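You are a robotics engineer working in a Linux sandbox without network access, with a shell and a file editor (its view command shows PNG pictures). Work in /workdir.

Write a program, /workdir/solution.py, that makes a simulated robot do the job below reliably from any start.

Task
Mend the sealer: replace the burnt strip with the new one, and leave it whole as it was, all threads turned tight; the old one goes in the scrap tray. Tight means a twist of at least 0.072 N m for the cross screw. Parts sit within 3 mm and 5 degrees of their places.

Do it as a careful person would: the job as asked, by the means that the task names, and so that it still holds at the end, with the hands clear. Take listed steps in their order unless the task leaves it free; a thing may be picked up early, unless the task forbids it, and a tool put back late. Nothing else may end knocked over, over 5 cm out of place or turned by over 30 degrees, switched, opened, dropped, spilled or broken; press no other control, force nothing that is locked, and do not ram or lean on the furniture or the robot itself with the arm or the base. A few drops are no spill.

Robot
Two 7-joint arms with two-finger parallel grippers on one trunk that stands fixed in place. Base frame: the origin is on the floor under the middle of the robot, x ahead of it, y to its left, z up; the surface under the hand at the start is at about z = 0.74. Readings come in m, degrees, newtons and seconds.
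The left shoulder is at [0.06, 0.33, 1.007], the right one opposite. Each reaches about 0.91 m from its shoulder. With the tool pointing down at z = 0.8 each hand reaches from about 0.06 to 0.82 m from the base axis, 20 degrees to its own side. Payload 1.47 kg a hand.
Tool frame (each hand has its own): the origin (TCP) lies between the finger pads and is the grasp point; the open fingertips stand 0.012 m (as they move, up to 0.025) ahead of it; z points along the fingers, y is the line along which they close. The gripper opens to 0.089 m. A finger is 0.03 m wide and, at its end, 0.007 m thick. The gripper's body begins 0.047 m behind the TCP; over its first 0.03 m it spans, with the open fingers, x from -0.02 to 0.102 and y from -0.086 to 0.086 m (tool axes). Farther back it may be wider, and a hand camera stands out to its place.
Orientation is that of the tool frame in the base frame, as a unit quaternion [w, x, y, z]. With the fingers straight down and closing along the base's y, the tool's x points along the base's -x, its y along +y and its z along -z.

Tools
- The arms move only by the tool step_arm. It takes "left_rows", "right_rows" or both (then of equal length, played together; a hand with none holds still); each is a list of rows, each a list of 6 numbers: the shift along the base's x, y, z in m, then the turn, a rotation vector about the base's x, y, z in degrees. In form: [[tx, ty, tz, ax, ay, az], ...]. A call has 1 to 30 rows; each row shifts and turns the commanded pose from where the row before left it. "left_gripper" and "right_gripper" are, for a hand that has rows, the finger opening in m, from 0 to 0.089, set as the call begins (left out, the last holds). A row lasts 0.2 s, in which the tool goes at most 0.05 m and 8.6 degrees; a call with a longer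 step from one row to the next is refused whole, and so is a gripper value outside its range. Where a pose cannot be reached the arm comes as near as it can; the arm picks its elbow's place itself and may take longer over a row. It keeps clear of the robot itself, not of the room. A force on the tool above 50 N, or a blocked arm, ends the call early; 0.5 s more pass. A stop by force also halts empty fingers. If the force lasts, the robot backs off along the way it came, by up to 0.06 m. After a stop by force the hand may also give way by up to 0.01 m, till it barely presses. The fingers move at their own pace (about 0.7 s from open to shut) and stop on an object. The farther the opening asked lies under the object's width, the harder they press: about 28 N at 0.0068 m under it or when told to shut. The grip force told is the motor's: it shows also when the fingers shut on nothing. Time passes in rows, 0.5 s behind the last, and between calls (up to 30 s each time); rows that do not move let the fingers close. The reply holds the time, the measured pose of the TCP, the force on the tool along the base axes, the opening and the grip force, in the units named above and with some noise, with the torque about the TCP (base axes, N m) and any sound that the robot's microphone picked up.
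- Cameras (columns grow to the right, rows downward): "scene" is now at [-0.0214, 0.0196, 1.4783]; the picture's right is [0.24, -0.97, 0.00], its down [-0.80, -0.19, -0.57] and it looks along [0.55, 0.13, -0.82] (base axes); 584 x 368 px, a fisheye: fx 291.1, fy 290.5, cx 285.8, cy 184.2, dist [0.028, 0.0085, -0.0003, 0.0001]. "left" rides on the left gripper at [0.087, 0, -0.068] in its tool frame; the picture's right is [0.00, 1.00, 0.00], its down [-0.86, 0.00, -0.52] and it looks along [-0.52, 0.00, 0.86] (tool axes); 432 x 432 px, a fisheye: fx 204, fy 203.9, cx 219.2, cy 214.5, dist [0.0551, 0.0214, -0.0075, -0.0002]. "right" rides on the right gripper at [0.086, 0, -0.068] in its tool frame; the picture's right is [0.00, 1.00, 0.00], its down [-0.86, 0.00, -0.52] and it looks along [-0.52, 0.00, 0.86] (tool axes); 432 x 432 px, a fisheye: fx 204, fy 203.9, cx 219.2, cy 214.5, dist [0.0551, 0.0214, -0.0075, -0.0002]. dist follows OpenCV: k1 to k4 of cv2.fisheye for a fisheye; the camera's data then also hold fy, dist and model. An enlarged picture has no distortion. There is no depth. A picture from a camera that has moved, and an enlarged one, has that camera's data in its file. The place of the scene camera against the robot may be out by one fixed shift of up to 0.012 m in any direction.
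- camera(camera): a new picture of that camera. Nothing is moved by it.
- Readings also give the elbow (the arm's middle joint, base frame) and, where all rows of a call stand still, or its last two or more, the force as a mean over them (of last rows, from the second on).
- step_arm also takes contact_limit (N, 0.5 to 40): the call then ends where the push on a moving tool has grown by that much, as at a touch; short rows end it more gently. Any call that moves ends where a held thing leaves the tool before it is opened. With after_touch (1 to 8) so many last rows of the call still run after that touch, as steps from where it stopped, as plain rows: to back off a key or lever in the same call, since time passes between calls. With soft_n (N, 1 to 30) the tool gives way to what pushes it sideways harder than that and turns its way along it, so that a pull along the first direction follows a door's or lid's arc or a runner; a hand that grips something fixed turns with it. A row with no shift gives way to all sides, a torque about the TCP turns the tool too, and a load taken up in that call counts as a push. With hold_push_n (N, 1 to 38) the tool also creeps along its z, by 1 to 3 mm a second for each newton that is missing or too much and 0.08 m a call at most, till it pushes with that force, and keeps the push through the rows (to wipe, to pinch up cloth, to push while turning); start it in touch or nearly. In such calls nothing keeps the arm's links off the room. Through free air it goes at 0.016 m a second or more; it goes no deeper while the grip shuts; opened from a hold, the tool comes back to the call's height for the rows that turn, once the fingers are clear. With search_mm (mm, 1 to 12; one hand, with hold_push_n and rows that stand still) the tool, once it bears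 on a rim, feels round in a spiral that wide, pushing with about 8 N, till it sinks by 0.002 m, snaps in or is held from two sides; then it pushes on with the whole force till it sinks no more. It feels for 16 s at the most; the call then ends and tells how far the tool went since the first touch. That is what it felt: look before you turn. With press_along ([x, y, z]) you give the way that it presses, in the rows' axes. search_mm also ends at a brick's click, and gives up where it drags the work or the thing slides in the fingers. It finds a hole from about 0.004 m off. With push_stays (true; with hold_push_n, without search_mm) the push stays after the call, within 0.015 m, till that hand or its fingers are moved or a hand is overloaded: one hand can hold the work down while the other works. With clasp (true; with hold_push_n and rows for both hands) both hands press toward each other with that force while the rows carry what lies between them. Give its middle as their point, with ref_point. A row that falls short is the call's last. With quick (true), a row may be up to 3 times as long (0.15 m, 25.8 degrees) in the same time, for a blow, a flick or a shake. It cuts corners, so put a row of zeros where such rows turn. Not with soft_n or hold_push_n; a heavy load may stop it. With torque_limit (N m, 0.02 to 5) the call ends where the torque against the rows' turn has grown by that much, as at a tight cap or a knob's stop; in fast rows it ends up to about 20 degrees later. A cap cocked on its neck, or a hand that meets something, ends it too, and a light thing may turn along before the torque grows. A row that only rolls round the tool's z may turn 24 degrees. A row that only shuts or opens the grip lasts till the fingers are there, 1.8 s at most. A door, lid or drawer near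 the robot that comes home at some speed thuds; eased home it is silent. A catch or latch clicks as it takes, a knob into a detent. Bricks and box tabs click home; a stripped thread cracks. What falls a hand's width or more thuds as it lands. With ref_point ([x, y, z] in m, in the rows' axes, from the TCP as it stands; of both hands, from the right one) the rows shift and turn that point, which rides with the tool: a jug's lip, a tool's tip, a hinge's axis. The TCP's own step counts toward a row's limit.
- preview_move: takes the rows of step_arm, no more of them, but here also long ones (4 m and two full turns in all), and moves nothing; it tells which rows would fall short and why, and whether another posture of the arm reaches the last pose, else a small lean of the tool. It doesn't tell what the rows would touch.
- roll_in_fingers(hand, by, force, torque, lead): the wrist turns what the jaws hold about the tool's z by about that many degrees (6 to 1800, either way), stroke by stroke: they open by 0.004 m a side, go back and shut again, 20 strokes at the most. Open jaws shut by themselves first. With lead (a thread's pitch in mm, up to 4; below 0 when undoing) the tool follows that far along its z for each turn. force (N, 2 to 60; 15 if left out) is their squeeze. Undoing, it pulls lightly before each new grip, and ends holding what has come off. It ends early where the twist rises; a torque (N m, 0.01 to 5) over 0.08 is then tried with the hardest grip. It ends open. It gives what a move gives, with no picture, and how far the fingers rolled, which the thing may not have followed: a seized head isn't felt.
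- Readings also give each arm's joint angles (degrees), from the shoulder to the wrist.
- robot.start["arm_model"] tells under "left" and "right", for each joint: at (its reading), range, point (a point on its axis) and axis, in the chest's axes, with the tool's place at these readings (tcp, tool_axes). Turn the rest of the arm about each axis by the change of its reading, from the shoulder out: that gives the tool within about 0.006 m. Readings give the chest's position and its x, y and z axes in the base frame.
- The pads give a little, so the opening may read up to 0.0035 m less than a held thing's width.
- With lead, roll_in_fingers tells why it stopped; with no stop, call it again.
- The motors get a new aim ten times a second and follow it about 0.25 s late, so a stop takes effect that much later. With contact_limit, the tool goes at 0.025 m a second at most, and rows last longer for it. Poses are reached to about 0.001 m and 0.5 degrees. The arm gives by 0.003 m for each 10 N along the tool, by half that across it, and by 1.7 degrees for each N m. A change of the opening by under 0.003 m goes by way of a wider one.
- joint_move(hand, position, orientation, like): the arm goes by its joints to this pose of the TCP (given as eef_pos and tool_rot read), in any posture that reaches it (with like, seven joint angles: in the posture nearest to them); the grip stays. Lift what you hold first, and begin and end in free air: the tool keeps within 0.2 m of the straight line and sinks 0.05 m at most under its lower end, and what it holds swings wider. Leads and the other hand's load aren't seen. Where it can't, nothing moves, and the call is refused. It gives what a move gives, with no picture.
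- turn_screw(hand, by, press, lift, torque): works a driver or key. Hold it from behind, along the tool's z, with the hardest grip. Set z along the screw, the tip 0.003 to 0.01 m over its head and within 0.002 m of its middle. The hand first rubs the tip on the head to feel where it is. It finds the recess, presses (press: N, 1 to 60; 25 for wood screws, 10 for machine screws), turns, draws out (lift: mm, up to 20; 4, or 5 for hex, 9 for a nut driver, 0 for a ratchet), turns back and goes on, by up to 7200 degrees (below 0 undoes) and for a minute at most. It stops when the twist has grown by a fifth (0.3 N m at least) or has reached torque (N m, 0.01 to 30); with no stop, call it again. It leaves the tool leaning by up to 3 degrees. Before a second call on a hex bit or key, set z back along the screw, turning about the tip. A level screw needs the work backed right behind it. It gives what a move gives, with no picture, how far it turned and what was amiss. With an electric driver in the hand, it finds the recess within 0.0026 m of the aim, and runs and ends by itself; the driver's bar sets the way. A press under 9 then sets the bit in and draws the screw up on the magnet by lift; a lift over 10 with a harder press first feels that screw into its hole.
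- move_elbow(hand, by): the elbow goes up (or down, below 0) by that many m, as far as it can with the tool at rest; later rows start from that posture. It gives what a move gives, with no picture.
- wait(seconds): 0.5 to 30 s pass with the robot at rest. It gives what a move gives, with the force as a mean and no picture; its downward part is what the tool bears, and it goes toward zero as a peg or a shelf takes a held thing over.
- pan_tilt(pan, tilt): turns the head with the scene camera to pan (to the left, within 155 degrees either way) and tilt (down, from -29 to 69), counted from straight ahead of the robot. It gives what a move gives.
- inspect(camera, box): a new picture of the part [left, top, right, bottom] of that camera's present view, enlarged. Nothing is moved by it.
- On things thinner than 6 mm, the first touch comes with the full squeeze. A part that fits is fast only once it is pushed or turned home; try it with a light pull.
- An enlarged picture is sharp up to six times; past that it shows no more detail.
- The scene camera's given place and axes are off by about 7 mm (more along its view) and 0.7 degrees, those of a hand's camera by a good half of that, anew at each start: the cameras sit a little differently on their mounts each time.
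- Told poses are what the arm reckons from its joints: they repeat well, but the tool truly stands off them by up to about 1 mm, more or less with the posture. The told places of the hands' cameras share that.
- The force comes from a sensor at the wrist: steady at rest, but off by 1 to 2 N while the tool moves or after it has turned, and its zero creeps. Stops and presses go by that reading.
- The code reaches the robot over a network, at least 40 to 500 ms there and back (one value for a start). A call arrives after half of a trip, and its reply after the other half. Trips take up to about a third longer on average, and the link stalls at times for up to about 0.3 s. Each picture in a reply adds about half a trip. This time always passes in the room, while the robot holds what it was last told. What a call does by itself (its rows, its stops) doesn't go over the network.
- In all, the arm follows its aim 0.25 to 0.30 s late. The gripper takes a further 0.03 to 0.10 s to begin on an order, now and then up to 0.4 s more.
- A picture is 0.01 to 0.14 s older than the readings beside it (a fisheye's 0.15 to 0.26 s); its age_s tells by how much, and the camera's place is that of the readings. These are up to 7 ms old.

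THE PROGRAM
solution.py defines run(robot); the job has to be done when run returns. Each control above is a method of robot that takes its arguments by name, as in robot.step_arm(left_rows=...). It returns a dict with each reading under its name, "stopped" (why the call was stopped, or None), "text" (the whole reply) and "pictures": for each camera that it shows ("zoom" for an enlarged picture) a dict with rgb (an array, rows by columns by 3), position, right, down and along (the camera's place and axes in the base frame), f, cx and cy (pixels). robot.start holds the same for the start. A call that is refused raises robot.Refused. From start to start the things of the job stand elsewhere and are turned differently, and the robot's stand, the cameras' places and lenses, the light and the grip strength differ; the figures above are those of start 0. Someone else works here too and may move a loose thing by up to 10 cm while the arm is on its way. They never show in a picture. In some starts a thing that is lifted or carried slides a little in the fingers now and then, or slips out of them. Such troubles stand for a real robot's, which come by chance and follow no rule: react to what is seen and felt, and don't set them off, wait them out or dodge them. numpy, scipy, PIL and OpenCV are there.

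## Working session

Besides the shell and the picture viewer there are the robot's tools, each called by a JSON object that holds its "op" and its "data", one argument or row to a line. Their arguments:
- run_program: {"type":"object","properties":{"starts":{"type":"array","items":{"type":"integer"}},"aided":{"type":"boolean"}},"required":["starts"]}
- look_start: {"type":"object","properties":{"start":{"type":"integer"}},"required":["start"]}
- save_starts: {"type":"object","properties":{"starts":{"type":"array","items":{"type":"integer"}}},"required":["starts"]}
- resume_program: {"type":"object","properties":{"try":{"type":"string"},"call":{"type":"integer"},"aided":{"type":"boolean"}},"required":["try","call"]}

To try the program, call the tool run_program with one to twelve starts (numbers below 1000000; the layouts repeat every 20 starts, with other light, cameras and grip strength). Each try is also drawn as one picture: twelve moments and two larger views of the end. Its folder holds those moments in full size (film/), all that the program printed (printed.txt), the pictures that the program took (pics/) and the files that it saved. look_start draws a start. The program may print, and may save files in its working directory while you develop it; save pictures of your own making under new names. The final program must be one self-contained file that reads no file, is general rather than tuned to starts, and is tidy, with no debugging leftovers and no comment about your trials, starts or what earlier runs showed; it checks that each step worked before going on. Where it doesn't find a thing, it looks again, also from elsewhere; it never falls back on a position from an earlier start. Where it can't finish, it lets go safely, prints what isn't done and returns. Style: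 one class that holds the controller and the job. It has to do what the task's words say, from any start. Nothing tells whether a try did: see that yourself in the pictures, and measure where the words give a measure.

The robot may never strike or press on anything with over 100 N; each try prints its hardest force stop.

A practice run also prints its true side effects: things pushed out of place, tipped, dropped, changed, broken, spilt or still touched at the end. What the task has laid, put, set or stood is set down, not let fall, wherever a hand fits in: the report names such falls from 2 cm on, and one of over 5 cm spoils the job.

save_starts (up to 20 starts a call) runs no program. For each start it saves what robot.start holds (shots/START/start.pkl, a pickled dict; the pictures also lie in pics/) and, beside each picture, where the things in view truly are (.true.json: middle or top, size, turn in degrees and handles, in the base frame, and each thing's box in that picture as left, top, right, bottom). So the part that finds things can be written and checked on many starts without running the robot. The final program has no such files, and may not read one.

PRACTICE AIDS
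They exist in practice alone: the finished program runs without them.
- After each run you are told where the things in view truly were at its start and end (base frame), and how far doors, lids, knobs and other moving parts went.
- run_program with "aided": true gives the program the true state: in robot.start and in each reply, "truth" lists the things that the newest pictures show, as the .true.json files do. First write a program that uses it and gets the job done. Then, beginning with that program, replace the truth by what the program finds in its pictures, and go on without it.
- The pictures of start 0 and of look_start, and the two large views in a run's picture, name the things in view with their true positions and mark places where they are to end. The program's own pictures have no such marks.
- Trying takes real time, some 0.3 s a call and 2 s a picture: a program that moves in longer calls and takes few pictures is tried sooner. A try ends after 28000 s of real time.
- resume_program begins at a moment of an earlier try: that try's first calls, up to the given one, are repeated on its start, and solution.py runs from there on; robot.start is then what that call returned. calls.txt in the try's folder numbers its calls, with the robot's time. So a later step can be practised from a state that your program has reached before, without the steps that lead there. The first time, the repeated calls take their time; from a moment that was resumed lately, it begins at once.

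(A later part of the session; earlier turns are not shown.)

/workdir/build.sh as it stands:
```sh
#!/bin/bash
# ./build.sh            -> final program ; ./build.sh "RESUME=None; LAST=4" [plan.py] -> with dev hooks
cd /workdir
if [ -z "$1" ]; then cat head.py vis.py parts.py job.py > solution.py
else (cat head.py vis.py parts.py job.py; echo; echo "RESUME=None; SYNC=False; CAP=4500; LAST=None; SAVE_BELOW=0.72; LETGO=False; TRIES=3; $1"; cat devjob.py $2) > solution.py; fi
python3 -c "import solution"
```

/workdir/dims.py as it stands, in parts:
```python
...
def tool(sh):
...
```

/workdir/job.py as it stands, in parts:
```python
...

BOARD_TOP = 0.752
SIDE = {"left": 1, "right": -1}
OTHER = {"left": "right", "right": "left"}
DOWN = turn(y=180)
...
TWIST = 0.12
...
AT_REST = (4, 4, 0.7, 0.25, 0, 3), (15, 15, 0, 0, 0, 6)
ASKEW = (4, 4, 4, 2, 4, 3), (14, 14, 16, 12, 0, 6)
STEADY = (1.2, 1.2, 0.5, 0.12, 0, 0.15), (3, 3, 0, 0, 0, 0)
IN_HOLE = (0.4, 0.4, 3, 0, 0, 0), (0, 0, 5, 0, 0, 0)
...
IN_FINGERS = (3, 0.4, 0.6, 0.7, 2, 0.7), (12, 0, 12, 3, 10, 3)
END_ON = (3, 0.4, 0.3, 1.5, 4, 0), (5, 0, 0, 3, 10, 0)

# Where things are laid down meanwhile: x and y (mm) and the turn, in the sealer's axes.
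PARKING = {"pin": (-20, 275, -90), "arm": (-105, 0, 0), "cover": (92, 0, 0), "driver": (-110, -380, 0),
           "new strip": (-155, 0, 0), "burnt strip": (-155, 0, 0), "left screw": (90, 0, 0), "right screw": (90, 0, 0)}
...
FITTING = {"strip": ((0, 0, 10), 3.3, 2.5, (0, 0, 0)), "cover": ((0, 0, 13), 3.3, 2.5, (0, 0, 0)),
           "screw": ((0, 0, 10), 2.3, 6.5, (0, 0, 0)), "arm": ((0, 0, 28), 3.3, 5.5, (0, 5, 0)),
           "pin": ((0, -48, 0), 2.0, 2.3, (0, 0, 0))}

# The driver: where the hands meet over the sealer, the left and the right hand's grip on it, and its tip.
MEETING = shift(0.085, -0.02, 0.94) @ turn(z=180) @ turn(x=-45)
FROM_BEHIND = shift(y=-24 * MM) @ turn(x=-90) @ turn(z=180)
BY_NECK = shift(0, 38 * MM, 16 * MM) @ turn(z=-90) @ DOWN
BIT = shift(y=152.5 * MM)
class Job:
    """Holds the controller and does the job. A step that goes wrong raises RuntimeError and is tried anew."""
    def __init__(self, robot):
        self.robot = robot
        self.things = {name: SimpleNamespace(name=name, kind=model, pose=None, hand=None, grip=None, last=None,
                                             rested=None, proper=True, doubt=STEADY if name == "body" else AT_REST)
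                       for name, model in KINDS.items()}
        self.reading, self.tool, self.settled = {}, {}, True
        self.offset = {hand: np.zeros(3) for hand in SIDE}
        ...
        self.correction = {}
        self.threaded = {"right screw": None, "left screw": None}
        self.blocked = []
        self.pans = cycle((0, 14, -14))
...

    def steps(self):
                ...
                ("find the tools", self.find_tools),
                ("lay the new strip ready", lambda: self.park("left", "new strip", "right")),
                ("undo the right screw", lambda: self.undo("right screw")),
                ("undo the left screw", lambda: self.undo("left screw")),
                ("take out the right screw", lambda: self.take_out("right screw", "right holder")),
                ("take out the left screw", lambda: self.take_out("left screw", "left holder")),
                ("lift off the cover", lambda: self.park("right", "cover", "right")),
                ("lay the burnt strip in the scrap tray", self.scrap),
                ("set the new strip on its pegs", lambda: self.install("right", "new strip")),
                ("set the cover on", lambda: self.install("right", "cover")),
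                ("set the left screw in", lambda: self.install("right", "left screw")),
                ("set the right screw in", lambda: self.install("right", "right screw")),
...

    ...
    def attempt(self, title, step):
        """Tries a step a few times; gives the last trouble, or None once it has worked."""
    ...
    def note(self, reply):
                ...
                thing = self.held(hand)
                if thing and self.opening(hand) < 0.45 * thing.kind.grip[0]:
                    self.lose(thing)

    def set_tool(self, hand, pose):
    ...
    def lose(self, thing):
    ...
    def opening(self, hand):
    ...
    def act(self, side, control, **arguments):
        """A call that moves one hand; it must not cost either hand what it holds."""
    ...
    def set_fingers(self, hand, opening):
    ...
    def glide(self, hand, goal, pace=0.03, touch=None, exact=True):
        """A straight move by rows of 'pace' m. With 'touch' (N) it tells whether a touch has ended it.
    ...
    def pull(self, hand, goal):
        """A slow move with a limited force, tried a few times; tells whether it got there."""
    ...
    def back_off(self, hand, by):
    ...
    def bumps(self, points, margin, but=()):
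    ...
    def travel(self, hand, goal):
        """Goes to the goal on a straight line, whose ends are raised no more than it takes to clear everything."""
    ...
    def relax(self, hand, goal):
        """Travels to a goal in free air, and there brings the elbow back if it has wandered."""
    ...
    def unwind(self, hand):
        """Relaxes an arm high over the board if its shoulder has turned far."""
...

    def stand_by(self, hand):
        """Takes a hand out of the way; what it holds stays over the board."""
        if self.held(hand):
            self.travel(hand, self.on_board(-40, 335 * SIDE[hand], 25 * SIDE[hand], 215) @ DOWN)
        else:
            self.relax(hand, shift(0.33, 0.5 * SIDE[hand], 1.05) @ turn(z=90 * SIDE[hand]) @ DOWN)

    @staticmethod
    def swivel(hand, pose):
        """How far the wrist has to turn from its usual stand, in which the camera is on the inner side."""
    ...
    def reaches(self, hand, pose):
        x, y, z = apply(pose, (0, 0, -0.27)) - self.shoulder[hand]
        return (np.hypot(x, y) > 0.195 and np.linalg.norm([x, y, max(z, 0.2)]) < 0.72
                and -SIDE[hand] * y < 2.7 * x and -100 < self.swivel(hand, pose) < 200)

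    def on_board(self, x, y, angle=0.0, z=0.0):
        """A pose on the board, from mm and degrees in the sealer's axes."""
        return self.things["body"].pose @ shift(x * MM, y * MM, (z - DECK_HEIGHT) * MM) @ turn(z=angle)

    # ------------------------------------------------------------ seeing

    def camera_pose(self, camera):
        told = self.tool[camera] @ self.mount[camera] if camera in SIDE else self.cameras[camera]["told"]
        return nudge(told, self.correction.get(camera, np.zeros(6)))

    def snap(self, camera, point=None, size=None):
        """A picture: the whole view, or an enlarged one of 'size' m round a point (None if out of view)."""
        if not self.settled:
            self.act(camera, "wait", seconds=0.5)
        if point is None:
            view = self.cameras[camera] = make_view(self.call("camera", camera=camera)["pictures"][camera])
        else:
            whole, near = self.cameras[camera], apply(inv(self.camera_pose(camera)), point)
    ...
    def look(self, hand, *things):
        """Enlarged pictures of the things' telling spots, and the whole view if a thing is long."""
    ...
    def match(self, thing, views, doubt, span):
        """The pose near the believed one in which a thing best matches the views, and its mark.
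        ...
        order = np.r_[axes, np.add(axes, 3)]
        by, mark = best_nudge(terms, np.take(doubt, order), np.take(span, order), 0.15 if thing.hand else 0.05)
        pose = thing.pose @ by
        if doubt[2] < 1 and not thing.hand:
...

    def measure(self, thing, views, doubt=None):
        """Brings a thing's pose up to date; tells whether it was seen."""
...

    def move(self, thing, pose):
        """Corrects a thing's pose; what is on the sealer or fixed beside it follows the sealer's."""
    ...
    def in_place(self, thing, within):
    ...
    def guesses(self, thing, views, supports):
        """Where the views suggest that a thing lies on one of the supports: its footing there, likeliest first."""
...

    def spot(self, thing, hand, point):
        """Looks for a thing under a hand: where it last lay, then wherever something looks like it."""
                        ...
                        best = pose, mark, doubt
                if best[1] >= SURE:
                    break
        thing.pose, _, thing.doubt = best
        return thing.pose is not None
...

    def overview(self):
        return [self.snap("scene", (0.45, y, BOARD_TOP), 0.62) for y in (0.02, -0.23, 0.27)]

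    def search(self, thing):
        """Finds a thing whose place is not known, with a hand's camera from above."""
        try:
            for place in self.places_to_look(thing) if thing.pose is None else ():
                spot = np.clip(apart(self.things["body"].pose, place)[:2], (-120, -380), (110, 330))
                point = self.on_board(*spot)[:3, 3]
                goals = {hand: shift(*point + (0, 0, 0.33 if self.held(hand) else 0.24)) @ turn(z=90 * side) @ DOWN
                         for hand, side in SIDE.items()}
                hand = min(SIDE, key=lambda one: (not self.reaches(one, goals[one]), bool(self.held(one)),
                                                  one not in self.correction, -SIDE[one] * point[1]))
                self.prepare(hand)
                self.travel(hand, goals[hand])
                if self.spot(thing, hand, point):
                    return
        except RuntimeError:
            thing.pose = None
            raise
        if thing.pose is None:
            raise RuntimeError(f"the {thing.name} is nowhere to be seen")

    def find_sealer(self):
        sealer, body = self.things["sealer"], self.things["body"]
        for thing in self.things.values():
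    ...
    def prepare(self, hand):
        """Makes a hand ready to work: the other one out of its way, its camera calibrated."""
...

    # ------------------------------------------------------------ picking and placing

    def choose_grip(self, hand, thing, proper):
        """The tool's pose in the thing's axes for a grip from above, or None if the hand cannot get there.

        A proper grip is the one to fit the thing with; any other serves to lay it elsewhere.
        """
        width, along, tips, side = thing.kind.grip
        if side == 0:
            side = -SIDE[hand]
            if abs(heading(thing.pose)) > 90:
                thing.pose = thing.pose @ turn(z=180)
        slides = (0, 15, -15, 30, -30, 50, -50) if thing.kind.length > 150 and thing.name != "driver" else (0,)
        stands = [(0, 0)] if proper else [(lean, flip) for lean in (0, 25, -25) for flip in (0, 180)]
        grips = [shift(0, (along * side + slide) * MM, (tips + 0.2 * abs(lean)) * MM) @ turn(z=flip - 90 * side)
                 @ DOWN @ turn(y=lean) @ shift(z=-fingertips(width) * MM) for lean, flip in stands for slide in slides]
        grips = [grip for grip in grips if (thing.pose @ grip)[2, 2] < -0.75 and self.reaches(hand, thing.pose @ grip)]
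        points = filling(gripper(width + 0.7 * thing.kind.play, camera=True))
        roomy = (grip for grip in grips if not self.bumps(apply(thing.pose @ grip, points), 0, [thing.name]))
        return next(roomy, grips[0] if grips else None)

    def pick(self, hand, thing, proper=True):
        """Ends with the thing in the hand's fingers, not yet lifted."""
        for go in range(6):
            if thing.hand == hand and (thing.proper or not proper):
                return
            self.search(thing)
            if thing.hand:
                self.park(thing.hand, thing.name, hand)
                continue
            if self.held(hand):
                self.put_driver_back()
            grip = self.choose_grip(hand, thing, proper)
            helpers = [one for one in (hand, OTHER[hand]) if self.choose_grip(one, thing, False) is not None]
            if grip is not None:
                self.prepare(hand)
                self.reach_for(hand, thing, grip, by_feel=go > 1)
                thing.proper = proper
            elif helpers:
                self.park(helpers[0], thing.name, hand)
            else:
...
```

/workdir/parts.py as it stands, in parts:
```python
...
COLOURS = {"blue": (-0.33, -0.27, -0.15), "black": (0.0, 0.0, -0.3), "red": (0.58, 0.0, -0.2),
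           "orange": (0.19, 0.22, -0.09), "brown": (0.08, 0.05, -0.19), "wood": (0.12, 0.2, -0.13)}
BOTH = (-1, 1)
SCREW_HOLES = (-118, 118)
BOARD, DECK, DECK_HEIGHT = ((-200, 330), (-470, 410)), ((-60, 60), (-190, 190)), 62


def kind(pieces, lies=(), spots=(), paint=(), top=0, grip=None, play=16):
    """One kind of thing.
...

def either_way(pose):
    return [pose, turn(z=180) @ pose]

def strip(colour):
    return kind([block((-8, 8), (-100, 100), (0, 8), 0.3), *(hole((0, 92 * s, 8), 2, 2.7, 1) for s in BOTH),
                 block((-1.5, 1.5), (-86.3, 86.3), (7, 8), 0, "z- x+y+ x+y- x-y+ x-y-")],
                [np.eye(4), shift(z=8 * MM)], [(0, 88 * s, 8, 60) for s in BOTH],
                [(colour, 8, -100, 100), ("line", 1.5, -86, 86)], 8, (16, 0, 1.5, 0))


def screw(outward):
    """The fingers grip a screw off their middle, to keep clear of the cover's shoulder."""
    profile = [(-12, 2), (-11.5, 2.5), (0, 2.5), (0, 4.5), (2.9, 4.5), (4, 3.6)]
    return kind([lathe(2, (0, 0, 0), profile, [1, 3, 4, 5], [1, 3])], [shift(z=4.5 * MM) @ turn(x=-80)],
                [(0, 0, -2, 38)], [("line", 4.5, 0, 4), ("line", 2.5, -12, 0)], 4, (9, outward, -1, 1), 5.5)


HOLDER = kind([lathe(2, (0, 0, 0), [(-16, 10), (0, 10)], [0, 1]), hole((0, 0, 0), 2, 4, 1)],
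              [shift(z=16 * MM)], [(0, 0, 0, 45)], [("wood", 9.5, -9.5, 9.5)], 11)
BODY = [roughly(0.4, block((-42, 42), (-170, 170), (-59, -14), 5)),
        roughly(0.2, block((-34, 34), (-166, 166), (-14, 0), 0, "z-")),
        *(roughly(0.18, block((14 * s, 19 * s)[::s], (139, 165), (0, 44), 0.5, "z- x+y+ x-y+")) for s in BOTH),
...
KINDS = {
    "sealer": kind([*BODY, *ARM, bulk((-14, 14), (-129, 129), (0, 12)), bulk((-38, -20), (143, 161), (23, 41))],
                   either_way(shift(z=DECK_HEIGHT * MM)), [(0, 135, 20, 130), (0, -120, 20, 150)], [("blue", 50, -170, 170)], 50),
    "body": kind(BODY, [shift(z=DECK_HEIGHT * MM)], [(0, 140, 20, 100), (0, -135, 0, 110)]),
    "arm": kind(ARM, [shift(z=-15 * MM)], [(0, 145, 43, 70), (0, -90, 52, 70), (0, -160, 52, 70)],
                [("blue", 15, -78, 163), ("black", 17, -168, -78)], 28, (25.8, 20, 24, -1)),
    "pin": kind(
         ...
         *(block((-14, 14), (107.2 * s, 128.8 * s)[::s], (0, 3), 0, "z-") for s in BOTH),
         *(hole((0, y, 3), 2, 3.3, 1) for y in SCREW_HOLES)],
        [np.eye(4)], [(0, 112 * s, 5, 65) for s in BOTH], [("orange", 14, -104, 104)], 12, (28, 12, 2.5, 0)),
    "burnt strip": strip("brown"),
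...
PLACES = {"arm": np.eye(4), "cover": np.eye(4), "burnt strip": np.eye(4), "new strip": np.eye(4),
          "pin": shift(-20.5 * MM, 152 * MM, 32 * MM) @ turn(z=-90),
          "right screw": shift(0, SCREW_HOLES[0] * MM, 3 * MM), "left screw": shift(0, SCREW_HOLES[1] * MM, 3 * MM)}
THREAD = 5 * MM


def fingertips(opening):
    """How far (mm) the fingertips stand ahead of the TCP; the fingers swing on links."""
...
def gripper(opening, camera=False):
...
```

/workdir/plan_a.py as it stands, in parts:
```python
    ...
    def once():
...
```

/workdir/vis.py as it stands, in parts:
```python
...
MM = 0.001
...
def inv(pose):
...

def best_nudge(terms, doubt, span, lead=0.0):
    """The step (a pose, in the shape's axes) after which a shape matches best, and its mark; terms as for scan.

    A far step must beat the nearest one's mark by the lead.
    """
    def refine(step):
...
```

```bash
cd /workdir && python3 - <<'EOF'
import re
def sub(text, old, new, count=1):
    assert text.count(old) >= 1, old
    assert count != 1 or text.count(old) == 1, ('ambiguous', old)
    return text.replace(old, new)
# ---------------- vis
v = open('vis.py').read()
v = sub(v, '''def best_nudge(terms, doubt, span, lead=0.0):
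    """The step (a pose, in the shape's axes) after which a shape matches best, and its mark; terms as for scan.

    A far step must beat the nearest one's mark by the lead.
    """''', '''def best_nudge(terms, doubt, span, enough=SURE, lead=0.0):
    """The step (a pose, in the shape's axes) after which a shape matches best, and its mark; terms as for scan.

    Far steps are tried until a mark is good enough; one must beat the nearest step's mark by the lead.
    """''')
v = sub(v, "        if best[1] >= SURE:\n            break\n        nudges", "        if best[1] >= enough:\n            break\n        nudges")
open('vis.py', 'w').write(v)
# ---------------- parts
p = open('parts.py').read()
p = sub(p, '''BOARD, DECK, DECK_HEIGHT = ((-200, 330), (-470, 410)), ((-60, 60), (-190, 190)), 62
''', '''TABLE, BOARD, DECK = ((-225, 330), (-495, 470)), ((-200, 330), (-470, 410)), ((-60, 60), (-190, 190))
DECK_HEIGHT = 62
''')
p = sub(p, p[p.index('def kind('):p.index('def either_way')], '''def kind(pieces, lies=(), spots=(), paint=(), top=0, grip=(0, 0, 0, 0), play=16, faces=(), upsets=None):
    """One kind of thing.

    lies: its poses on a level surface, the usual one first; spots: (x, y, z, size) of what is worth a close
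    look; paint: (colour, half width, from y, to y) as it looks from above, at the height 'top';
    grip: (width, how far the fingers stand toward the camera, z of their tips, the camera's side
    along y, or 0 where both ends are alike); play: how much wider the fingers open for it;
    faces: for each other side that it can be gripped from, the axes that stand in for its own, and the width;
    upsets: its poses on a level surface after a fall.
    """
    upsets = [inv(axes) for axes, _ in faces] if upsets is None else upsets
    return SimpleNamespace(form=shape(*pieces), lies=lies, spots=spots, paint=paint, top=top, grip=grip, play=play,
                           faces=[(np.eye(4), grip[0]), *faces], upsets=upsets,
                           length=np.ptp([patch[2:] for patch in paint] or [0]))


def bar_faces(half, low, high):
    """The sides and the underside of a bar of that section."""
    return [(shift(z=(low + high) / 2 * MM) @ turn(y=roll) @ shift(z=-(low + depth / 2) * MM), width)
            for roll, depth, width in ((90, 2 * half, high - low), (-90, 2 * half, high - low), (180, high - low, 2 * half))]


''')
p = sub(p, p[p.index('def strip('):p.index('HOLDER = ')], '''def strip(colour):
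    return kind([block((-8, 8), (-100, 100), (0, 8), 0.3),
                 *(hole((0, 92 * s, 4 + 4 * up), 2, 2.7, up) for s in BOTH for up in BOTH),
                 block((-1.5, 1.5), (-86.3, 86.3), (7, 8), 0, "z- x+y+ x+y- x-y+ x-y-")],
                [np.eye(4), shift(z=8 * MM)], [(0, 88 * s, 8, 60) for s in BOTH],
                [(colour, 8, -100, 100), ("line", 1.5, -86, 86)], 8, (16, 0, 1.5, 0), faces=bar_faces(8, 0, 8))


def screw(outward):
    """The fingers grip a screw off their middle: upright to keep clear of the cover, lying to leave its shank free."""
    profile = [(-12, 2), (-11.5, 2.5), (0, 2.5), (0, 4.5), (2.9, 4.5), (4, 3.6)]
    lying = shift(z=4.5 * MM) @ turn(x=-80)
    return kind([lathe(2, (0, 0, 0), profile, [1, 3, 4, 5], [1, 3])], [lying], [(0, 0, -2, 38)],
                [("line", 4.5, 0, 4), ("line", 2.5, -12, 0)], 4, (9, outward, -1, 1), 5.5,
                [(inv(lying) @ shift(0, (12 - outward) * MM, 1.5 * MM), 9)], [shift(z=4 * MM) @ turn(x=180)])


''')
p = sub(p, '''("black", 17, -168, -78)], 28, (25.8, 20, 24, -1)),''', '''("black", 17, -168, -78)], 28, (25.8, 20, 24, -1),
                faces=bar_faces(12.9, 19.5, 44),
                upsets=[shift(z=height * MM) @ turn(x=tilt) @ turn(y=roll) @ shift(z=-32 * MM)
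                        for height, tilt, roll in ((15.7, -0.9, 90), (15.7, -0.9, -90), (22, -3.5, 180))]),''')
p = sub(p, '''         *(hole((0, y, 3), 2, 3.3, 1) for y in SCREW_HOLES)],
        [np.eye(4)], [(0, 112 * s, 5, 65) for s in BOTH], [("orange", 14, -104, 104)], 12, (28, 12, 2.5, 0)),''',
'''         *(hole((0, y, 1.5 + 1.5 * up), 2, 3.3, up) for y in SCREW_HOLES for up in BOTH),
         *(line((14 * s, -128.8, 0), (14 * s, 128.8, 0), (0, 0, -1)) for s in BOTH),
         *(line((-14, 128.8 * s, 0), (14, 128.8 * s, 0), (0, 0, -1)) for s in BOTH)],
        [np.eye(4)], [(0, 112 * s, 5, 65) for s in BOTH], [("orange", 14, -104, 104)], 12, (28, 12, 2.5, 0),
        faces=bar_faces(14, 0, 12)),''')
p = sub(p, "THREAD = 5 * MM\n", "THREAD, PITCH = 5 * MM, 0.8 * MM\n")
open('parts.py', 'w').write(p)

# ---------------- job
j = open('job.py').read()
def between(start, end): return j[j.index(start):j.index(end)]
j = sub(j, "BOARD_TOP = 0.752\n", "BOARD_TOP, TABLE_TOP = 0.752, 0.74\n")
j = sub(j, "END_ON = (3, 0.4, 0.3, 1.5, 4, 0), (5, 0, 0, 3, 10, 0)\n",
        "END_ON = (3, 0.4, 0.3, 1.5, 4, 0), (5, 0, 0, 3, 10, 0)\nSLIPPING = (5, 0.4, 5, 1.5, 5, 0.7), (25, 0, 35, 0, 40, 0)\n")
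j = sub(j, '''           "pin": ((0, -48, 0), 2.0, 2.3, (0, 0, 0))}
''', '''           "pin": ((0, -48, 0), 2.0, 2.3, (0, 0, 0))}
FEELING = [0.55 * k ** 0.5 * np.array([np.cos(2.4 * k), np.sin(2.4 * k)]) for k in range(14)]
BENEATH = {"pin": "arm", "cover": "new strip", "left screw": "cover"}
''')
j = sub(j, between("        self.things = {name: SimpleNamespace", "        self.reading, self.tool"),
'''        self.things = {name: SimpleNamespace(name=name, kind=model, doubt=STEADY if name == "body" else AT_REST,
                                             pose=None, last=None, rested=None, bound=None,
                                             hand=None, grip=None, width=0, proper=True, balked=0)
                       for name, model in KINDS.items()}
''')
j = sub(j, '''{"right screw": None, "left screw": None}\n''', '''{"right screw": False, "left screw": False}\n        self.misses = 0\n''')
j = sub(j, between('''                ("lay the new strip ready"''', '''                ("set the cover on"'''),
'''                ("undo the right screw", lambda: self.undo("right screw")),
                ("undo the left screw", lambda: self.undo("left screw")),
                ("lay the driver down", self.put_driver_back),
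                ("take out the right screw", lambda: self.take_out("right screw")),
                ("take out the left screw", lambda: self.take_out("left screw")),
                ("lift off the cover", lambda: self.park("right", "cover", "right")),
                ("lay the burnt strip in the scrap tray", self.scrap),
                ("set the new strip on its pegs", lambda: self.install("left", "new strip")),
''')
j = sub(j, "0.45 * thing.kind.grip[0]", "0.45 * thing.width")
j = sub(j, between("    def stand_by(", "    @staticmethod\n    def swivel"), '''    def stand_by(self, hand):
        """Takes an empty hand out of the way."""
        if not self.held(hand):
            self.relax(hand, shift(0.33, 0.5 * SIDE[hand], 1.05) @ turn(z=90 * SIDE[hand]) @ DOWN)

''')
j = sub(j, '''        return (np.hypot(x, y) > 0.195 and np.linalg.norm([x, y, max(z, 0.2)]) < 0.72
                and -SIDE[hand] * y < 2.7 * x and -100 < self.swivel(hand, pose) < 200)
''', '''        return (np.hypot(x, y) > 0.195 and np.linalg.norm([x, y, max(z, 0.2)]) < 0.72
                and -SIDE[hand] * y < min(2.7 * x, 0.63) and -100 < self.swivel(hand, pose) < 200)
''')
j = sub(j, '''@ turn(z=angle)

    # ------------------------------------------------------------ seeing
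''', '''@ turn(z=angle)

    def over_board(self, points, margin=0):
        """Which of the points lie over the board, that many mm from its edge."""
        places, (low, high) = apply(inv(self.things["body"].pose), points)[:, :2] / MM, np.transpose(BOARD)
        return ((places > low + margin) & (places < high - margin)).all(1)

    def sunk(self, thing, pose, share):
        """Tells whether a thing, shrunk to that share, would reach into the board, the table or another thing."""
        points = apply(pose, filling(thing.kind.form, share))
        floor = np.where(self.over_board(points), BOARD_TOP, TABLE_TOP) - 0.003
        return (points[:, 2] < floor).any() or self.bumps(points, -0.001, [thing.name])

    # ------------------------------------------------------------ seeing
''')
j = sub(j, "np.take(span, order), 0.15 if thing.hand else 0.05)", "np.take(span, order),\n                              *(0.88, 0.12) if thing.hand else (SURE, 0.05))")
j = sub(j, between("    def measure(", "    def move("), '''    def measure(self, thing, views, doubt=None, least=PASSABLE):
        """Brings a thing's pose up to date; tells whether it was seen."""
        pose, mark = self.match(thing, views, *doubt or thing.doubt)
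        if mark < least:
            return False
        if thing.hand:
            thing.grip = inv(pose) @ self.tool[thing.hand]
        self.move(thing, pose)
        return True

    def check_grip(self, thing, views):
        """Measures a held thing and tells whether it was seen. One that has slid far needs a new grip."""
        if self.measure(thing, views):
            return True
        thing.proper = False
        return self.measure(thing, views, SLIPPING, SURE)

''')
j = sub(j, between("    def spot(", "    def overview("), '''    def settle(self, thing, footing, lie, eye):
        """How a thing that seems from the eye to have that footing would come to rest on what is beneath it."""
        ray = eye - raised(footing, thing.kind.top * MM)[:3, 3]
        poses = (shift(*ray * (height - footing[2, 3]) / ray[2]) @ footing @ turn(x=tilt) @ lie
                 for height in np.arange(TABLE_TOP, BOARD_TOP + 0.12, 0.003)
                 for tilt in (0, 5, -5, 10, -10, 16, -16, 24, -24, 34, -34))
        return next((pose for pose in poses if not self.sunk(thing, pose, 1.0)), footing @ lie)

    def notions(self, thing, hand, point):
        """How a thing may lie near a point, likeliest first: each time a few rival poses, and their doubt.

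        It may be where it lay or was bound for, or wherever something looks like it. Once it has been
        handled, it may also lie on the sealer, on its side or askew.
        """
        model, handled, eye = thing.kind, thing.rested is not None, self.camera_pose(hand)[:3, 3]
        known = [pose for pose in (thing.rested, thing.bound)
                 if pose is not None and np.linalg.norm((pose[:3, 3] - point)[:2]) < 0.15]
        yield from (([pose], AT_REST) for pose in known)
        views = [self.snap(hand, point + (x, y, 0), 0.2) for x in (-0.07, 0.07) for y in (-0.07, 0.07)
                 ] if model.length < 30 else [self.snap(hand)]
        supports = [(self.on_board(0, 0), TABLE), (self.things["body"].pose, DECK)][:1 + handled]
        footings, lies = self.guesses(thing, views, supports), model.lies + model.upsets * handled
        yield from (([footing @ lie for lie in lies], AT_REST) for footing in footings)
        if handled:
            yield from (([pose], ASKEW) for pose in known)
            yield from (([self.settle(thing, footing, lie, eye) for lie in lies], ASKEW) for footing in footings[:3])

    def spot(self, thing, hand, point):
        """Looks for a thing under a hand, near a point; tells whether it was found."""
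        best = None, FOUND, AT_REST
        for poses, doubt in self.notions(thing, hand, point):
            view, fits = self.snap(hand, poses[0][:3, 3], (1.3 * thing.kind.length + 50) * MM), []
            for thing.pose in poses:
                pose, mark = self.match(thing, [view] if view else [], *doubt)
                fits.append((pose, mark - 0.1 * (len(fits) >= len(thing.kind.lies))))
            thing.pose, mark = max(fits, key=lambda fit: fit[1])
            if mark > 0.4:
                pose, mark = self.match(thing, self.look(hand, thing), *doubt)
                if mark > best[1] and self.plausible(thing, pose):
                    best = pose, mark, doubt
            if best[1] >= SURE:
                break
        thing.pose, _, thing.doubt = best
        return thing.pose is not None

    def plausible(self, thing, pose):
        """A thing can lie where it lay or was bound for, but not in the board or in another thing."""
        return any(known is not None and np.linalg.norm(apart(known, pose)[:3]) < 12
                   for known in (thing.rested, thing.bound)) or not self.sunk(thing, pose, 0.6)

    def places_to_look(self, thing):
        """Where a thing was last, where the head's camera suspects it, and then the whole board."""
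        if thing.last is not None:
            yield thing.last
        if any(colour in COLOURS for colour, *_ in thing.kind.paint):
            self.clear_hands()
            yield from self.guesses(thing, self.overview(), [(self.on_board(0, 0), TABLE)])[:3]
        yield from (self.on_board(x, y) for x in (-100, 110) for y in (300, 100, -100, -300))

''')
j = sub(j, between("    def search(", "    def find_sealer("), '''    def search(self, thing):
        """Finds a thing whose place is not known, with a hand's camera from above."""
        if thing.pose is not None:
            return
        self.free_hands()
        try:
            for place in self.places_to_look(thing):
                spot = np.clip(apart(self.things["body"].pose, place)[:2], (-120, -380), (110, 330))
                point = self.on_board(*spot)[:3, 3]
                goals = {hand: shift(*point + (0, 0, 0.24)) @ turn(z=90 * side) @ DOWN for hand, side in SIDE.items()}
                hand = min(SIDE, key=lambda one: (not self.reaches(one, goals[one]), one not in self.correction,
                                                  -SIDE[one] * point[1]))
                self.prepare(hand)
                self.travel(hand, goals[hand])
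                if self.spot(thing, hand, point):
                    return
        except RuntimeError:
            thing.pose = None
            raise
        raise RuntimeError(f"the {thing.name} is nowhere to be seen")

''')
j = j[:j.index("    # ------------------------------------------------------------ picking and placing")] + '''    # ------------------------------------------------------------ picking and placing

    @staticmethod
    def top_face(thing, pose):
        """The face that is uppermost when a thing has that pose: its axes and its width."""
        return max(thing.kind.faces, key=lambda face: (pose @ face[0])[2, 2])

    def choose_grip(self, hand, thing, proper, pose=None):
        """The tool's pose in the thing's axes for a grip from above; None if the hand has no reach or no room.

        A proper grip is the one to fit the thing with; any other serves to lay it elsewhere.
        """
        _, along, tips, side = thing.kind.grip
        if side == 0:
            side = -SIDE[hand]
            if pose is None and abs(heading(thing.pose)) > 90:
                thing.pose = thing.pose @ turn(z=180)
        pose = thing.pose if pose is None else pose
        axes, width = self.top_face(thing, pose)
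        slides = (0, 15, -15, 30, -30, 50, -50) if len(thing.kind.faces) == 4 else (0,)
        leans = (0,) if "screw" in thing.name else (0, 25, -25)
        stands = [(0, 0)] if proper else [(lean, flip) for lean in leans for flip in (0, 180)]
        grips = (axes @ shift(0, (along * side + slide) * MM, (tips + 0.2 * abs(lean)) * MM) @ turn(z=flip - 90 * side)
                 @ DOWN @ turn(y=lean) @ shift(z=-fingertips(width) * MM) for lean, flip in stands for slide in slides)
        points = filling(gripper(width + 0.7 * thing.kind.play, camera=True))
        fitted = thing.name in PLACES and self.in_place(thing, 8) and pose is thing.pose
        return next((grip for grip in grips if (pose @ grip)[2, 2] < -0.75 and self.reaches(hand, pose @ grip)
                     and (fitted or not self.bumps(apply(pose @ grip, points), -0.001, [thing.name]))), None)

    def pick(self, hand, thing, proper=True):
        """Ends with the thing in the hand's fingers, not yet lifted."""
        for go in range(10):
            if thing.hand == hand and (thing.proper or not proper):
                return
            self.free_hands(but=thing)
            self.search(thing)
            if thing.hand:
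                self.park(thing.hand, thing.name, hand)
                continue
            helpers = [one for one in (hand, OTHER[hand]) if self.choose_grip(one, thing, False) is not None]
            grip = self.choose_grip(hand, thing, proper)
            if grip is not None:
                self.prepare(hand)
                self.reach_for(hand, thing, grip, by_feel=go > 1)
                thing.proper = proper and grip[2, 2] < -0.9
            elif helpers:
                self.park(helpers[0], thing.name, hand)
            else:
                self.make_room(thing)
        raise RuntimeError(f"the {thing.name} could not be gripped")

    def reach_for(self, hand, thing, grip, by_feel):
        """One go at gripping a thing. It is looked at on the way down, since it may have been moved.

        By feel, the hand goes on even if the close views show too little.
        """
        axes, width = self.top_face(thing, thing.pose)
        top = apply(inv(axes), filling(thing.kind.form))[:, 2].max() - thing.kind.grip[2] * MM + 0.004

        def aim(height):
            return thing.pose @ shift(*axes[:3, 2] * height) @ grip

        self.travel(hand, aim(top + 0.046))
        self.set_fingers(hand, width + thing.kind.play)
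        for height, play in ((top + 0.046, 15), (top, 5), (0, 4)):
            if height == 0:
                self.glide(hand, aim(top), 0.004)
            goal = aim(height)
            touched = height <= top and self.glide(hand, goal, 0.004 if height else 0.0015, touch=3.5)
            blocked = touched and apart(goal, self.tool[hand])[2] < -2.5
            if touched and not blocked and "screw" not in thing.name:
                self.back_off(hand, 0.001)
            seen = self.measure(thing, self.look(hand, thing)) or height == 0 or (by_feel and height == top)
            if blocked or not seen or np.abs(apart(goal, aim(height))).max() > play:
                if height <= top:
                    self.back_off(hand, top + 0.02 - height)
                if not seen:
                    self.lose(thing)
                return
        self.glide(hand, aim(0) @ shift(z=apart(aim(0), self.aim[hand])[2] * MM), 0.004)
        self.set_fingers(hand, 0)
        if abs(self.opening(hand) - width) > (1.5 if width < 10 else 4.5):
            self.set_fingers(hand, width + thing.kind.play)
            self.back_off(hand, top + 0.02)
            self.lose(thing)
            return
        thing.rested = thing.pose
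        self.take_hold(hand, thing, grip, width)

    def take_hold(self, hand, thing, grip, width):
        """The shut fingers have drawn the thing to their middle and square to them."""
        held = inv(self.tool[hand]) @ thing.pose
        held = turn(*np.degrees(np.cross((held @ grip)[:3, 1], (0, 1, 0)))) @ held
        held[1, 3] -= (held @ grip)[1, 3]
        thing.doubt = END_ON if "screw" in thing.name or grip is FROM_BEHIND else IN_FINGERS
        thing.hand, thing.grip, thing.width = hand, inv(held), width
        self.set_tool(hand, self.tool[hand])

    def make_room(self, thing):
        """Shifts a thing that cannot be gripped as it lies, the shortest way that helps.

        Shut fingers press on its top and drag it; a screw that stands on its head is swept over instead.
        """
        points, fingers = apply(thing.pose, filling(thing.kind.form)), filling(gripper(0, camera=True))
        middle, upended = points.mean(0), "screw" in thing.name and thing.pose[2, 2] < -0.7
        middle[2] = points[np.linalg.norm((points - middle)[:, :2], axis=1) < 0.025, 2].max() - 0.007 * upended
        presses = [shift(*middle) @ turn(z=heading(thing.pose)) @ shift(x * MM) @ turn(z=angle) @ DOWN
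                   @ shift(z=-fingertips(0) * MM) for x in (0, 7, -7) for angle in (90, -90, 0, 180)]

        def helps(step):
            return upended or any(self.choose_grip(hand, thing, False, step @ thing.pose) is not None for hand in SIDE)

        for way in (turn(z=angle)[:3, 0] * length for length in (0.03, 0.045, 0.07, 0.1, 0.15, 0.21)
                    for angle in (180, 0, 90, 270, 135, 225, 45, 315)):
            steps = [shift(*way * (share - upended)) for share in np.linspace(0, 1, 7)]
            if not self.over_board([middle + way], 30)[0] or not (helps(steps[4]) and helps(steps[6])) \\
                    or not upended and any(self.sunk(thing, step @ thing.pose, 0.6) for step in steps[1:]):
                continue
            for hand, press in ((hand, press) for press in presses for hand in SIDE):
                if all(self.reaches(hand, step @ press) and not self.bumps(apply(step @ press, fingers), 0, [thing.name])
                       for step in steps):
                    return self.drag(hand, thing, steps[0] @ press, way, not upended)
        self.lose(thing)
        raise RuntimeError(f"the {thing.name} lies out of reach")

    def drag(self, hand, thing, start, way, pressing):
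        self.prepare(hand)
        self.set_fingers(hand, 0)
        self.travel(hand, raised(start, 0.02))
        self.lose(thing)
        self.glide(hand, raised(start, -0.012 * pressing), 0.0015, touch=3)
        count = min(int(np.linalg.norm(way) / 0.003), 30)
        rows = [[*map(float, way / count), 0.0, 0.0, 0.0]] * count
        self.act(hand, "step_arm", **{hand + "_rows": rows}, **{"hold_push_n": 5} if pressing else {"contact_limit": 5})
        self.aim[hand], thing.last = self.tool[hand], self.tool[hand]
        self.back_off(hand, 0.03)

    def lift(self, hand, thing, proper=True):
        """Picks a thing up and draws it clear of where it was."""
        self.pick(hand, thing, proper)
        way = np.array([0, 0, 0.03 if thing.name == "arm" else 0.018])
        if thing.name == "pin":
            across, along, up = apart(self.things["body"].pose @ PLACES["pin"], thing.pose)[:3]
            if np.hypot(across, up) < 6 and along > -49:
                way = (self.things["body"].pose @ PLACES["pin"])[:3, 1] * (-50 - along) * MM
        goal, screwed = shift(*way) @ self.aim[hand], "screw" in thing.name and self.in_place(thing, 8)
        if self.glide(hand, goal, 0.003, touch=5) if screwed else not self.pull(hand, goal):
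            if screwed:
                self.threaded[thing.name] = False
            self.release(hand, thing, thing.rested)
            raise RuntimeError(f"the {thing.name} does not come free")

    def place(self, hand, thing, base, offset, way, within=None, wall=(0, 0, 0)):
        """Brings the held thing to base.pose @ offset, the last stretch from 'way' (mm, in its axes), and lets go.

        With 'within' (mm) it is a close fit: the base is measured too, and the way in is felt for if need be.
        With 'wall' (mm) it is set down that far from a wall and then pushed against it.
        Where the thing or the hand hides the base from straight above, that is measured from beside.
        A thing that cannot be made out in the fingers is laid down by touch.
        """
        length, across = np.linalg.norm(way), EYE[np.equal(way, 0)]
        covering = within and (thing.name == "arm" or thing.grip[2, 2] > -0.7)
        thing.bound = base.pose @ offset

        def aim(gap, aside=(0, 0)):
            return base.pose @ offset @ shift(*(np.multiply(way, gap / length) + aside @ across - wall) * MM) @ thing.grip

        def sight(base_too):
            views = self.look(hand, thing, *([base] if base_too else []))
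            seen = self.check_grip(thing, views)
            if within and base.name == "body" and not thing.proper:
                raise RuntimeError(f"the {thing.name} has shifted in the fingers")
            if base_too:
                self.measure(base, views)
            return seen

        def short():
            return apart(base.pose @ offset, thing.pose)[:3] @ way / length

        self.travel(hand, shift(-0.09 if covering else 0, 0, 0.035) @ aim(length))
        if not sight(within) and not within:
            self.glide(hand, aim(-25), 0.0012, touch=4)
            return self.release(hand, thing, thing.pose)
        self.glide(hand, raised(aim(length), 0.035), 0.01)
        if self.glide(hand, aim(length), 0.004, touch=4):
            self.back_off(hand, 0.02)
            raise RuntimeError(f"something is in the way of the {thing.name}")
        for _ in range(3 if within else 1):
            sight(within and not covering)
            step = apart(self.aim[hand], aim(length))
            self.glide(hand, aim(length), 0.004)
            if np.abs(step).max() < 1:
                break
        self.feel_in(hand, aim, short, within, 10 if thing.name == "pin" else 4)
        if within:
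            self.measure(thing, self.look(hand, thing))
        gap = short()
        if gap > (within or 7):
            self.aim[hand] = self.tool[hand]
            self.pull(hand, shift(*(aim(length) - aim(gap))[:3, 3]) @ self.aim[hand])
            raise RuntimeError(f"the {thing.name} stopped {gap:.1f} mm short of its place")
        if any(wall) and not self.glide(hand, shift(*base.pose[:3, :3] @ wall * 2.2 * MM) @ self.aim[hand], 0.001, touch=5):
            raise RuntimeError(f"the {thing.name} has not met its stop")
        self.release(hand, thing, base.pose @ offset)

    def feel_in(self, hand, aim, short, within, push):
        """Moves a thing in till it touches. If a close fit stops short, it is eased off and tried a little aside."""
        deepest, tries, aside = np.inf, None, FEELING[0]
        while True:
            self.glide(hand, aim(-3 if within else -5, aside), 0.0012, touch=push)
            gap, before = short(), aside
            if gap < deepest - 1.5:
                deepest, tries = gap, iter(FEELING[0 if aside.any() else 1:])
            aside = next(tries, None)
            if not within or gap <= within or aside is None:
                return
            self.pull(hand, aim(gap + 1.6, before))
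            self.glide(hand, aim(gap + 1.6, aside), 0.004, touch=push)

    def release(self, hand, thing, pose):
        """Opens the fingers, backs away and sees that the thing lies near that pose."""
        thing.hand, thing.pose, thing.rested, thing.doubt = None, pose, pose, AT_REST
        self.set_fingers(hand, thing.width + min(thing.kind.play, 10))
        self.back_off(hand, 0.03)
        self.glide(hand, self.aim[hand] @ shift(z=-0.025))
        if not self.measure(thing, self.look(hand, thing)):
            self.lose(thing)
            self.search(thing)
        if np.linalg.norm((thing.pose - pose)[:3, 3]) > 0.02:
            raise RuntimeError(f"the {thing.name} is not where it was let go")

    def set_down(self, hand, thing, wish, taker=None):
        """Lays the held thing on the free spot of the board nearest to the wish; a taker must reach it there."""
        body, own = self.things["body"], filling(thing.kind.form)
        points = np.vstack([own, apply(thing.grip, filling(gripper(thing.width + 16, True)))])
        ticks = np.arange(-0.2, 0.21, 0.01)
        for x, y in sorted(((x, y) for x in ticks for y in ticks), key=lambda step: np.hypot(*step)):
            goal = shift(x, y) @ wish
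            if self.over_board(apply(goal, own), 12).all() and self.reaches(hand, goal @ thing.grip) \\
                    and all(np.linalg.norm(goal[:2, 3] - spot) > 0.035 for spot in self.blocked) \\
                    and not self.bumps(apply(goal, points), 0.006, [thing.name]) \\
                    and (not taker or self.choose_grip(taker, thing, True, goal) is not None):
                try:
                    return self.place(hand, thing, body, inv(body.pose) @ goal, 10 * goal[2, :3].round())
                except RuntimeError as error:
                    if "in the way" in str(error) or "short of its place" in str(error):
                        self.blocked.append(goal[:2, 3])
                    raise
        raise RuntimeError(f"there is no room for the {thing.name}")

    def stow(self, screw):
        """Stands a screw in its holder; for one that lay on its side the hand tips over."""
        holder, body = self.things[screw.name.replace("screw", "holder")], self.things["body"]
        holder.pose = shift(*(holder.pose - body.pose)[:3, 3]) @ body.pose
        if screw.grip[2, 2] > -0.7:
            self.travel("right", raised(holder.pose, 0.09) @ turn(z=-90) @ DOWN)
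        self.place("right", screw, holder, np.eye(4), (0, 0, 16), 7)

    def park(self, hand, name, taker):
        """One hand lays a thing aside, right side up, where the taker can get a proper grip on it."""
        thing = self.things[name]
        self.lift(hand, thing, proper=False)
        if "screw" in name and hand == "right" and thing.grip[2, 0] > -0.5:
            return self.stow(thing)
        while len(thing.kind.faces) == 4 and thing.grip[2, 2] > -0.5:
            self.roll_over(thing)
        self.set_down(thing.hand, thing, self.on_board(*PARKING[name]) @ thing.kind.lies[0], taker)

    def free_hands(self, but=None):
        for hand in SIDE:
            thing = self.held(hand)
            if thing in (None, but):
                continue
            if thing.name == "driver":
                self.put_driver_back()
            else:
                self.park(hand, thing.name, hand)

    def hand_over(self, thing, grip, width):
        """The other hand takes a held thing with that grip, and the giver backs away."""
        giver, taker = thing.hand, OTHER[thing.hand]
        self.set_fingers(taker, width + 39)
        self.travel(taker, thing.pose @ grip @ shift(z=-0.1))
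        if self.glide(taker, thing.pose @ grip, 0.004, touch=5):
            raise RuntimeError("the hands met wrongly")
        if grip is FROM_BEHIND and self.glide(taker, self.aim[taker] @ shift(z=0.0205), 0.002, touch=3.5):
            self.back_off(taker, 0.001)
        self.set_fingers(taker, 0)
        if not -5 < self.opening(taker) - width < 9:
            raise RuntimeError(f"the {taker} hand missed the {thing.name}")
        self.take_hold(taker, thing, grip, width)
        self.set_fingers(giver, self.opening(giver) + 30)
        self.glide(giver, self.aim[giver] @ shift(z=-0.1), 0.015)

    def roll_over(self, thing):
        """Passes a bar to the other hand, which grips it a quarter turn nearer to its top."""
        giver, taker, options = thing.hand, OTHER[thing.hand], []
        for angle in (180, 0):
            stand = shift(self.things["body"].pose[0, 3] - 0.02, 0, 0.97) @ turn(z=angle) @ DOWN
            options.append((*self.top_face(thing, turn(x=90 * SIDE[taker]) @ stand @ inv(thing.grip)), stand))
        axes, width, stand = max(options, key=lambda option: option[0][2, 2].round())
        self.travel(giver, stand)
        self.check_grip(thing, self.look(giver, thing))
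        along = thing.grip[1, 3] + (0.048 if thing.grip[1, 3] < 0.005 else -0.048)
        grips = [axes @ shift(0, along, thing.kind.grip[2] * MM) @ turn(z=angle) @ DOWN @ shift(z=-fingertips(width) * MM)
                 for angle in (90, -90)]
        self.hand_over(thing, max(grips, key=lambda grip: (thing.pose @ grip)[0, 0]), width)
        self.stand_by(giver)
        self.travel(taker, stand[:3, 3:].T @ np.zeros((3, 1)) * 0 + shift(*stand[:3, 3]) @ turn(z=180) @ DOWN)

    # ------------------------------------------------------------ the steps

    def take_out(self, name):
        screw, holder = self.things[name], self.things[name.replace("screw", "holder")]
        for _ in range(3):
            self.undo(name)
            if not screw.hand and np.linalg.norm(apart(holder.pose, screw.pose)[:3]) < 6 and screw.pose[2, 2] > 0.9:
                return
            self.park("right", name, "right")
        raise RuntimeError(f"the {name} is not in its holder")

    def scrap(self):
        thing, tray = self.things["burnt strip"], self.things["tray"]
        self.search(tray)
        self.lift("right", thing)
        self.travel("right", raised(tray.pose, 0.05) @ turn(z=180 * (abs(heading(tray.pose)) > 90)) @ thing.grip)
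        if not self.measure(tray, [self.snap("right")]):
            self.lose(tray)
            raise RuntimeError("the tray is not where it was")
        self.place("right", thing, tray, shift(z=-16 * MM) @ turn(z=180 * (abs(heading(tray.pose)) > 90)), (0, 0, 10))

    def install(self, hand, name):
        """Fits a part. If it has twice not gone in, it gets a new grip and the part beneath it is set anew."""
        thing, body = self.things[name], self.things["body"]
        way, short, off, wall = FITTING[name.split()[-1]]
        offset = PLACES[name] @ shift(z=THREAD * ("screw" in name))
        thing.balked += bool(thing.hand)
        if thing.balked > 1:
            self.free_hands()
            if name in BENEATH:
                self.install(hand, BENEATH[name])
            thing.balked = 0
        self.lift(hand, thing)
        self.place(hand, thing, body, offset, way, short, wall)
        if not self.in_place(thing, off):
            raise RuntimeError(f"the {name} does not sit right")
        thing.pose = body.pose @ offset

    def wielded(self):
        """Tells whether the left hand holds the driver from behind."""
        driver = self.things["driver"]
        return driver.hand == "left" and driver.grip[1, 2] > 0.6

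    def pass_driver(self):
        """Passes the driver to the other hand: the left one holds it from behind, the right one by its neck."""
        driver = self.things["driver"]
        giver, meeting = driver.hand, shift(self.things["body"].pose[0, 3]) @ MEETING
        aside = shift(meeting[0, 3] - 0.07, -0.25, 0.95) @ turn(z=90) @ DOWN
        loose = giver == "left" and not self.sight_driver()
        self.travel("right", aside)
        if giver == "right" and not (self.check_grip(driver, self.look("right", driver)) and driver.proper):
            raise RuntimeError("the driver has shifted in the fingers")
        self.travel(giver, meeting @ driver.grip)
        if loose:
            self.check_grip(driver, self.look("left", driver))
        self.hand_over(driver, FROM_BEHIND if giver == "right" else BY_NECK, driver.kind.grip[0])
        driver.proper = True
        self.travel("right", aside)

    def fetch_driver(self):
        if not self.wielded():
            self.lift("right", self.things["driver"])
            self.pass_driver()
        self.prepare("left")

    def put_driver_back(self):
        driver = self.things["driver"]
        if self.wielded():
            self.pass_driver()
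        self.lift("right", driver)
        self.stand_by("left")
        self.set_down("right", driver, self.driver_home)

    def tip_over(self, pose, height):
        """The left tool's pose, upright, that has the driver's tip that far over a pose.

        Each time the bit has missed the recess, it comes at another angle.
        """
        upright = turn(z=heading(self.things["body"].pose) + (90, 120, 60)[self.misses % 3]) @ DOWN
        tip = (upright @ inv(self.things["driver"].grip) @ BIT)[:3, 3]
        return shift(*pose[:3, 3] + (0, 0, height) - tip) @ upright

    def sight_driver(self):
        """Feels on the bare board how far the driver stands out of the left hand, then sees how it leans.

        Tells whether it is still held well. A narrow grip means that it has slid down to its very end.
        """
        driver, spot = self.things["driver"], self.on_board(80, 10)
        if self.opening("left") < 24:
            driver.grip[1, 3] = min(driver.grip[1, 3], -0.07)
        self.unwind("left")
        self.travel("left", self.tip_over(spot, 0.045))
        if not self.glide("left", self.tip_over(spot, -0.045), 0.004, touch=4):
            raise RuntimeError("the driver's tip does not reach the board")
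        driver.grip = shift(y=(spot - driver.pose @ BIT)[2, 3]) @ driver.grip
        self.glide("left", raised(self.aim["left"], 0.05), 0.015)
        seen = self.check_grip(driver, self.look("left", driver))
        return seen and driver.grip[1, 2] > np.cos(np.radians(4.5)) and driver.grip[1, 3] > -0.038

    def sight_screw(self, screw):
        """Holds the driver, well gripped, over a screw and measures that; gives how high it stands (m)."""
        body, seat = self.things["body"], PLACES[screw.name]
        self.fetch_driver()
        if not self.sight_driver() or self.misses % 5 == 4:
            self.pass_driver()
            self.fetch_driver()
            self.sight_driver()
        self.travel("left", self.tip_over(screw.pose, 0.034))
        views = self.look("left", screw, body)
        self.measure(body, views)
        screw.pose = body.pose @ seat @ shift(z=np.clip(apart(body.pose @ seat, screw.pose)[2] * MM, 0, THREAD))
        if not self.measure(screw, views, IN_HOLE):
            self.lose(screw)
            raise RuntimeError(f"the {screw.name} is not to be seen in its hole")
        screw.rested = screw.pose
        return apart(body.pose @ seat, screw.pose)[2] * MM

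    def drive(self, screw, by, torque):
        """One spell of turning a screw; gives why it ended and how far it turned."""
        goal = self.tip_over(screw.pose, 0.0095)
        self.glide("left", raised(goal, 0.0145), 0.004)
        if self.glide("left", goal, 0.002, touch=4):
            self.back_off("left", 0.005)
        reply = self.act("left", "turn_screw", hand="left", by=by, press=10, lift=4, torque=torque)
        why, turned = reply["stopped"] or "", abs(reply.get("turned") or 0)
        self.misses = 0 if turned > 150 or "twist has grown" in why else self.misses + 1
        self.back_off("left", 0.03)
        return why, turned

    def undo(self, name):
        """Turns a screw out a little past its thread's end; much farther could cock it and wrench the driver.

        For a screw that is still in its thread, self.threaded tells whether the last spell seemed to end that.
        """
        screw = self.things[name]
        for _ in range(20):
            self.search(screw)
            if name not in self.threaded or not self.in_place(screw, 8):
                return
            height = self.sight_screw(screw)
            if self.threaded[name] and height > 0.8 * THREAD:
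                del self.threaded[name]
                screw.pose = self.things["body"].pose @ PLACES[name] @ shift(z=THREAD)
            else:
                rest = float(360 * max(THREAD - height, 0) / PITCH + 400)
                why, turned = self.drive(screw, -rest, 0.4 if height < 0.25 * THREAD else 0.16)
                self.threaded[name] = turned > 0.9 * rest or "no further" in why or "twist has grown" in why
        raise RuntimeError(f"the {name} does not come loose")

    def tighten(self, name):
        """Turns a screw in until it stands low and has twice stopped the driver, the second time at once."""
        screw, stops, turned = self.things[name], 0, None
        self.search(screw)
        if screw.hand or not self.in_place(screw, 8):
            self.install("right", name)
        for _ in range(20):
            if self.sight_screw(screw) > 0.35 * THREAD:
                stops = 0
            elif stops > 1 and turned < 100:
                return
            why, turned = self.drive(screw, 7200, TWIST)
            stops, turned = (stops + 1, turned) if "twist has grown" in why else (stops, np.inf)
        raise RuntimeError(f"the {name} does not get tight")

    def clear_hands(self):
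        for hand in SIDE:
            self.stand_by(hand)

    def recover(self):
        """After a trouble, an empty hand that is close to something opens and backs away."""
        self.aim = dict(self.tool)
        for hand in SIDE:
            if not self.held(hand) and (self.tool[hand][2, 3] < BOARD_TOP + 0.13 or self.tool[hand][2, 2] > -0.9):
                self.set_fingers(hand, self.opening(hand) + 12)
                self.back_off(hand, 0.05)
        for hand in self.correction:
            if abs(self.reading[hand + "_joint angles"][0]) > 150:
                self.unwind(hand)

    def let_go(self):
        """Sets down whatever is still held, and takes the hands away."""
        self.attempt("set things down", self.free_hands)
        self.attempt("clear the hands", self.clear_hands)


def run(robot):
    Job(robot).run()
'''
j = sub(j, "stand[:3, 3:].T @ np.zeros((3, 1)) * 0 + ", "")
open('job.py', 'w').write(j)
EOF
./build.sh && wc -l solution.py
```

```text
1652 solution.py
```

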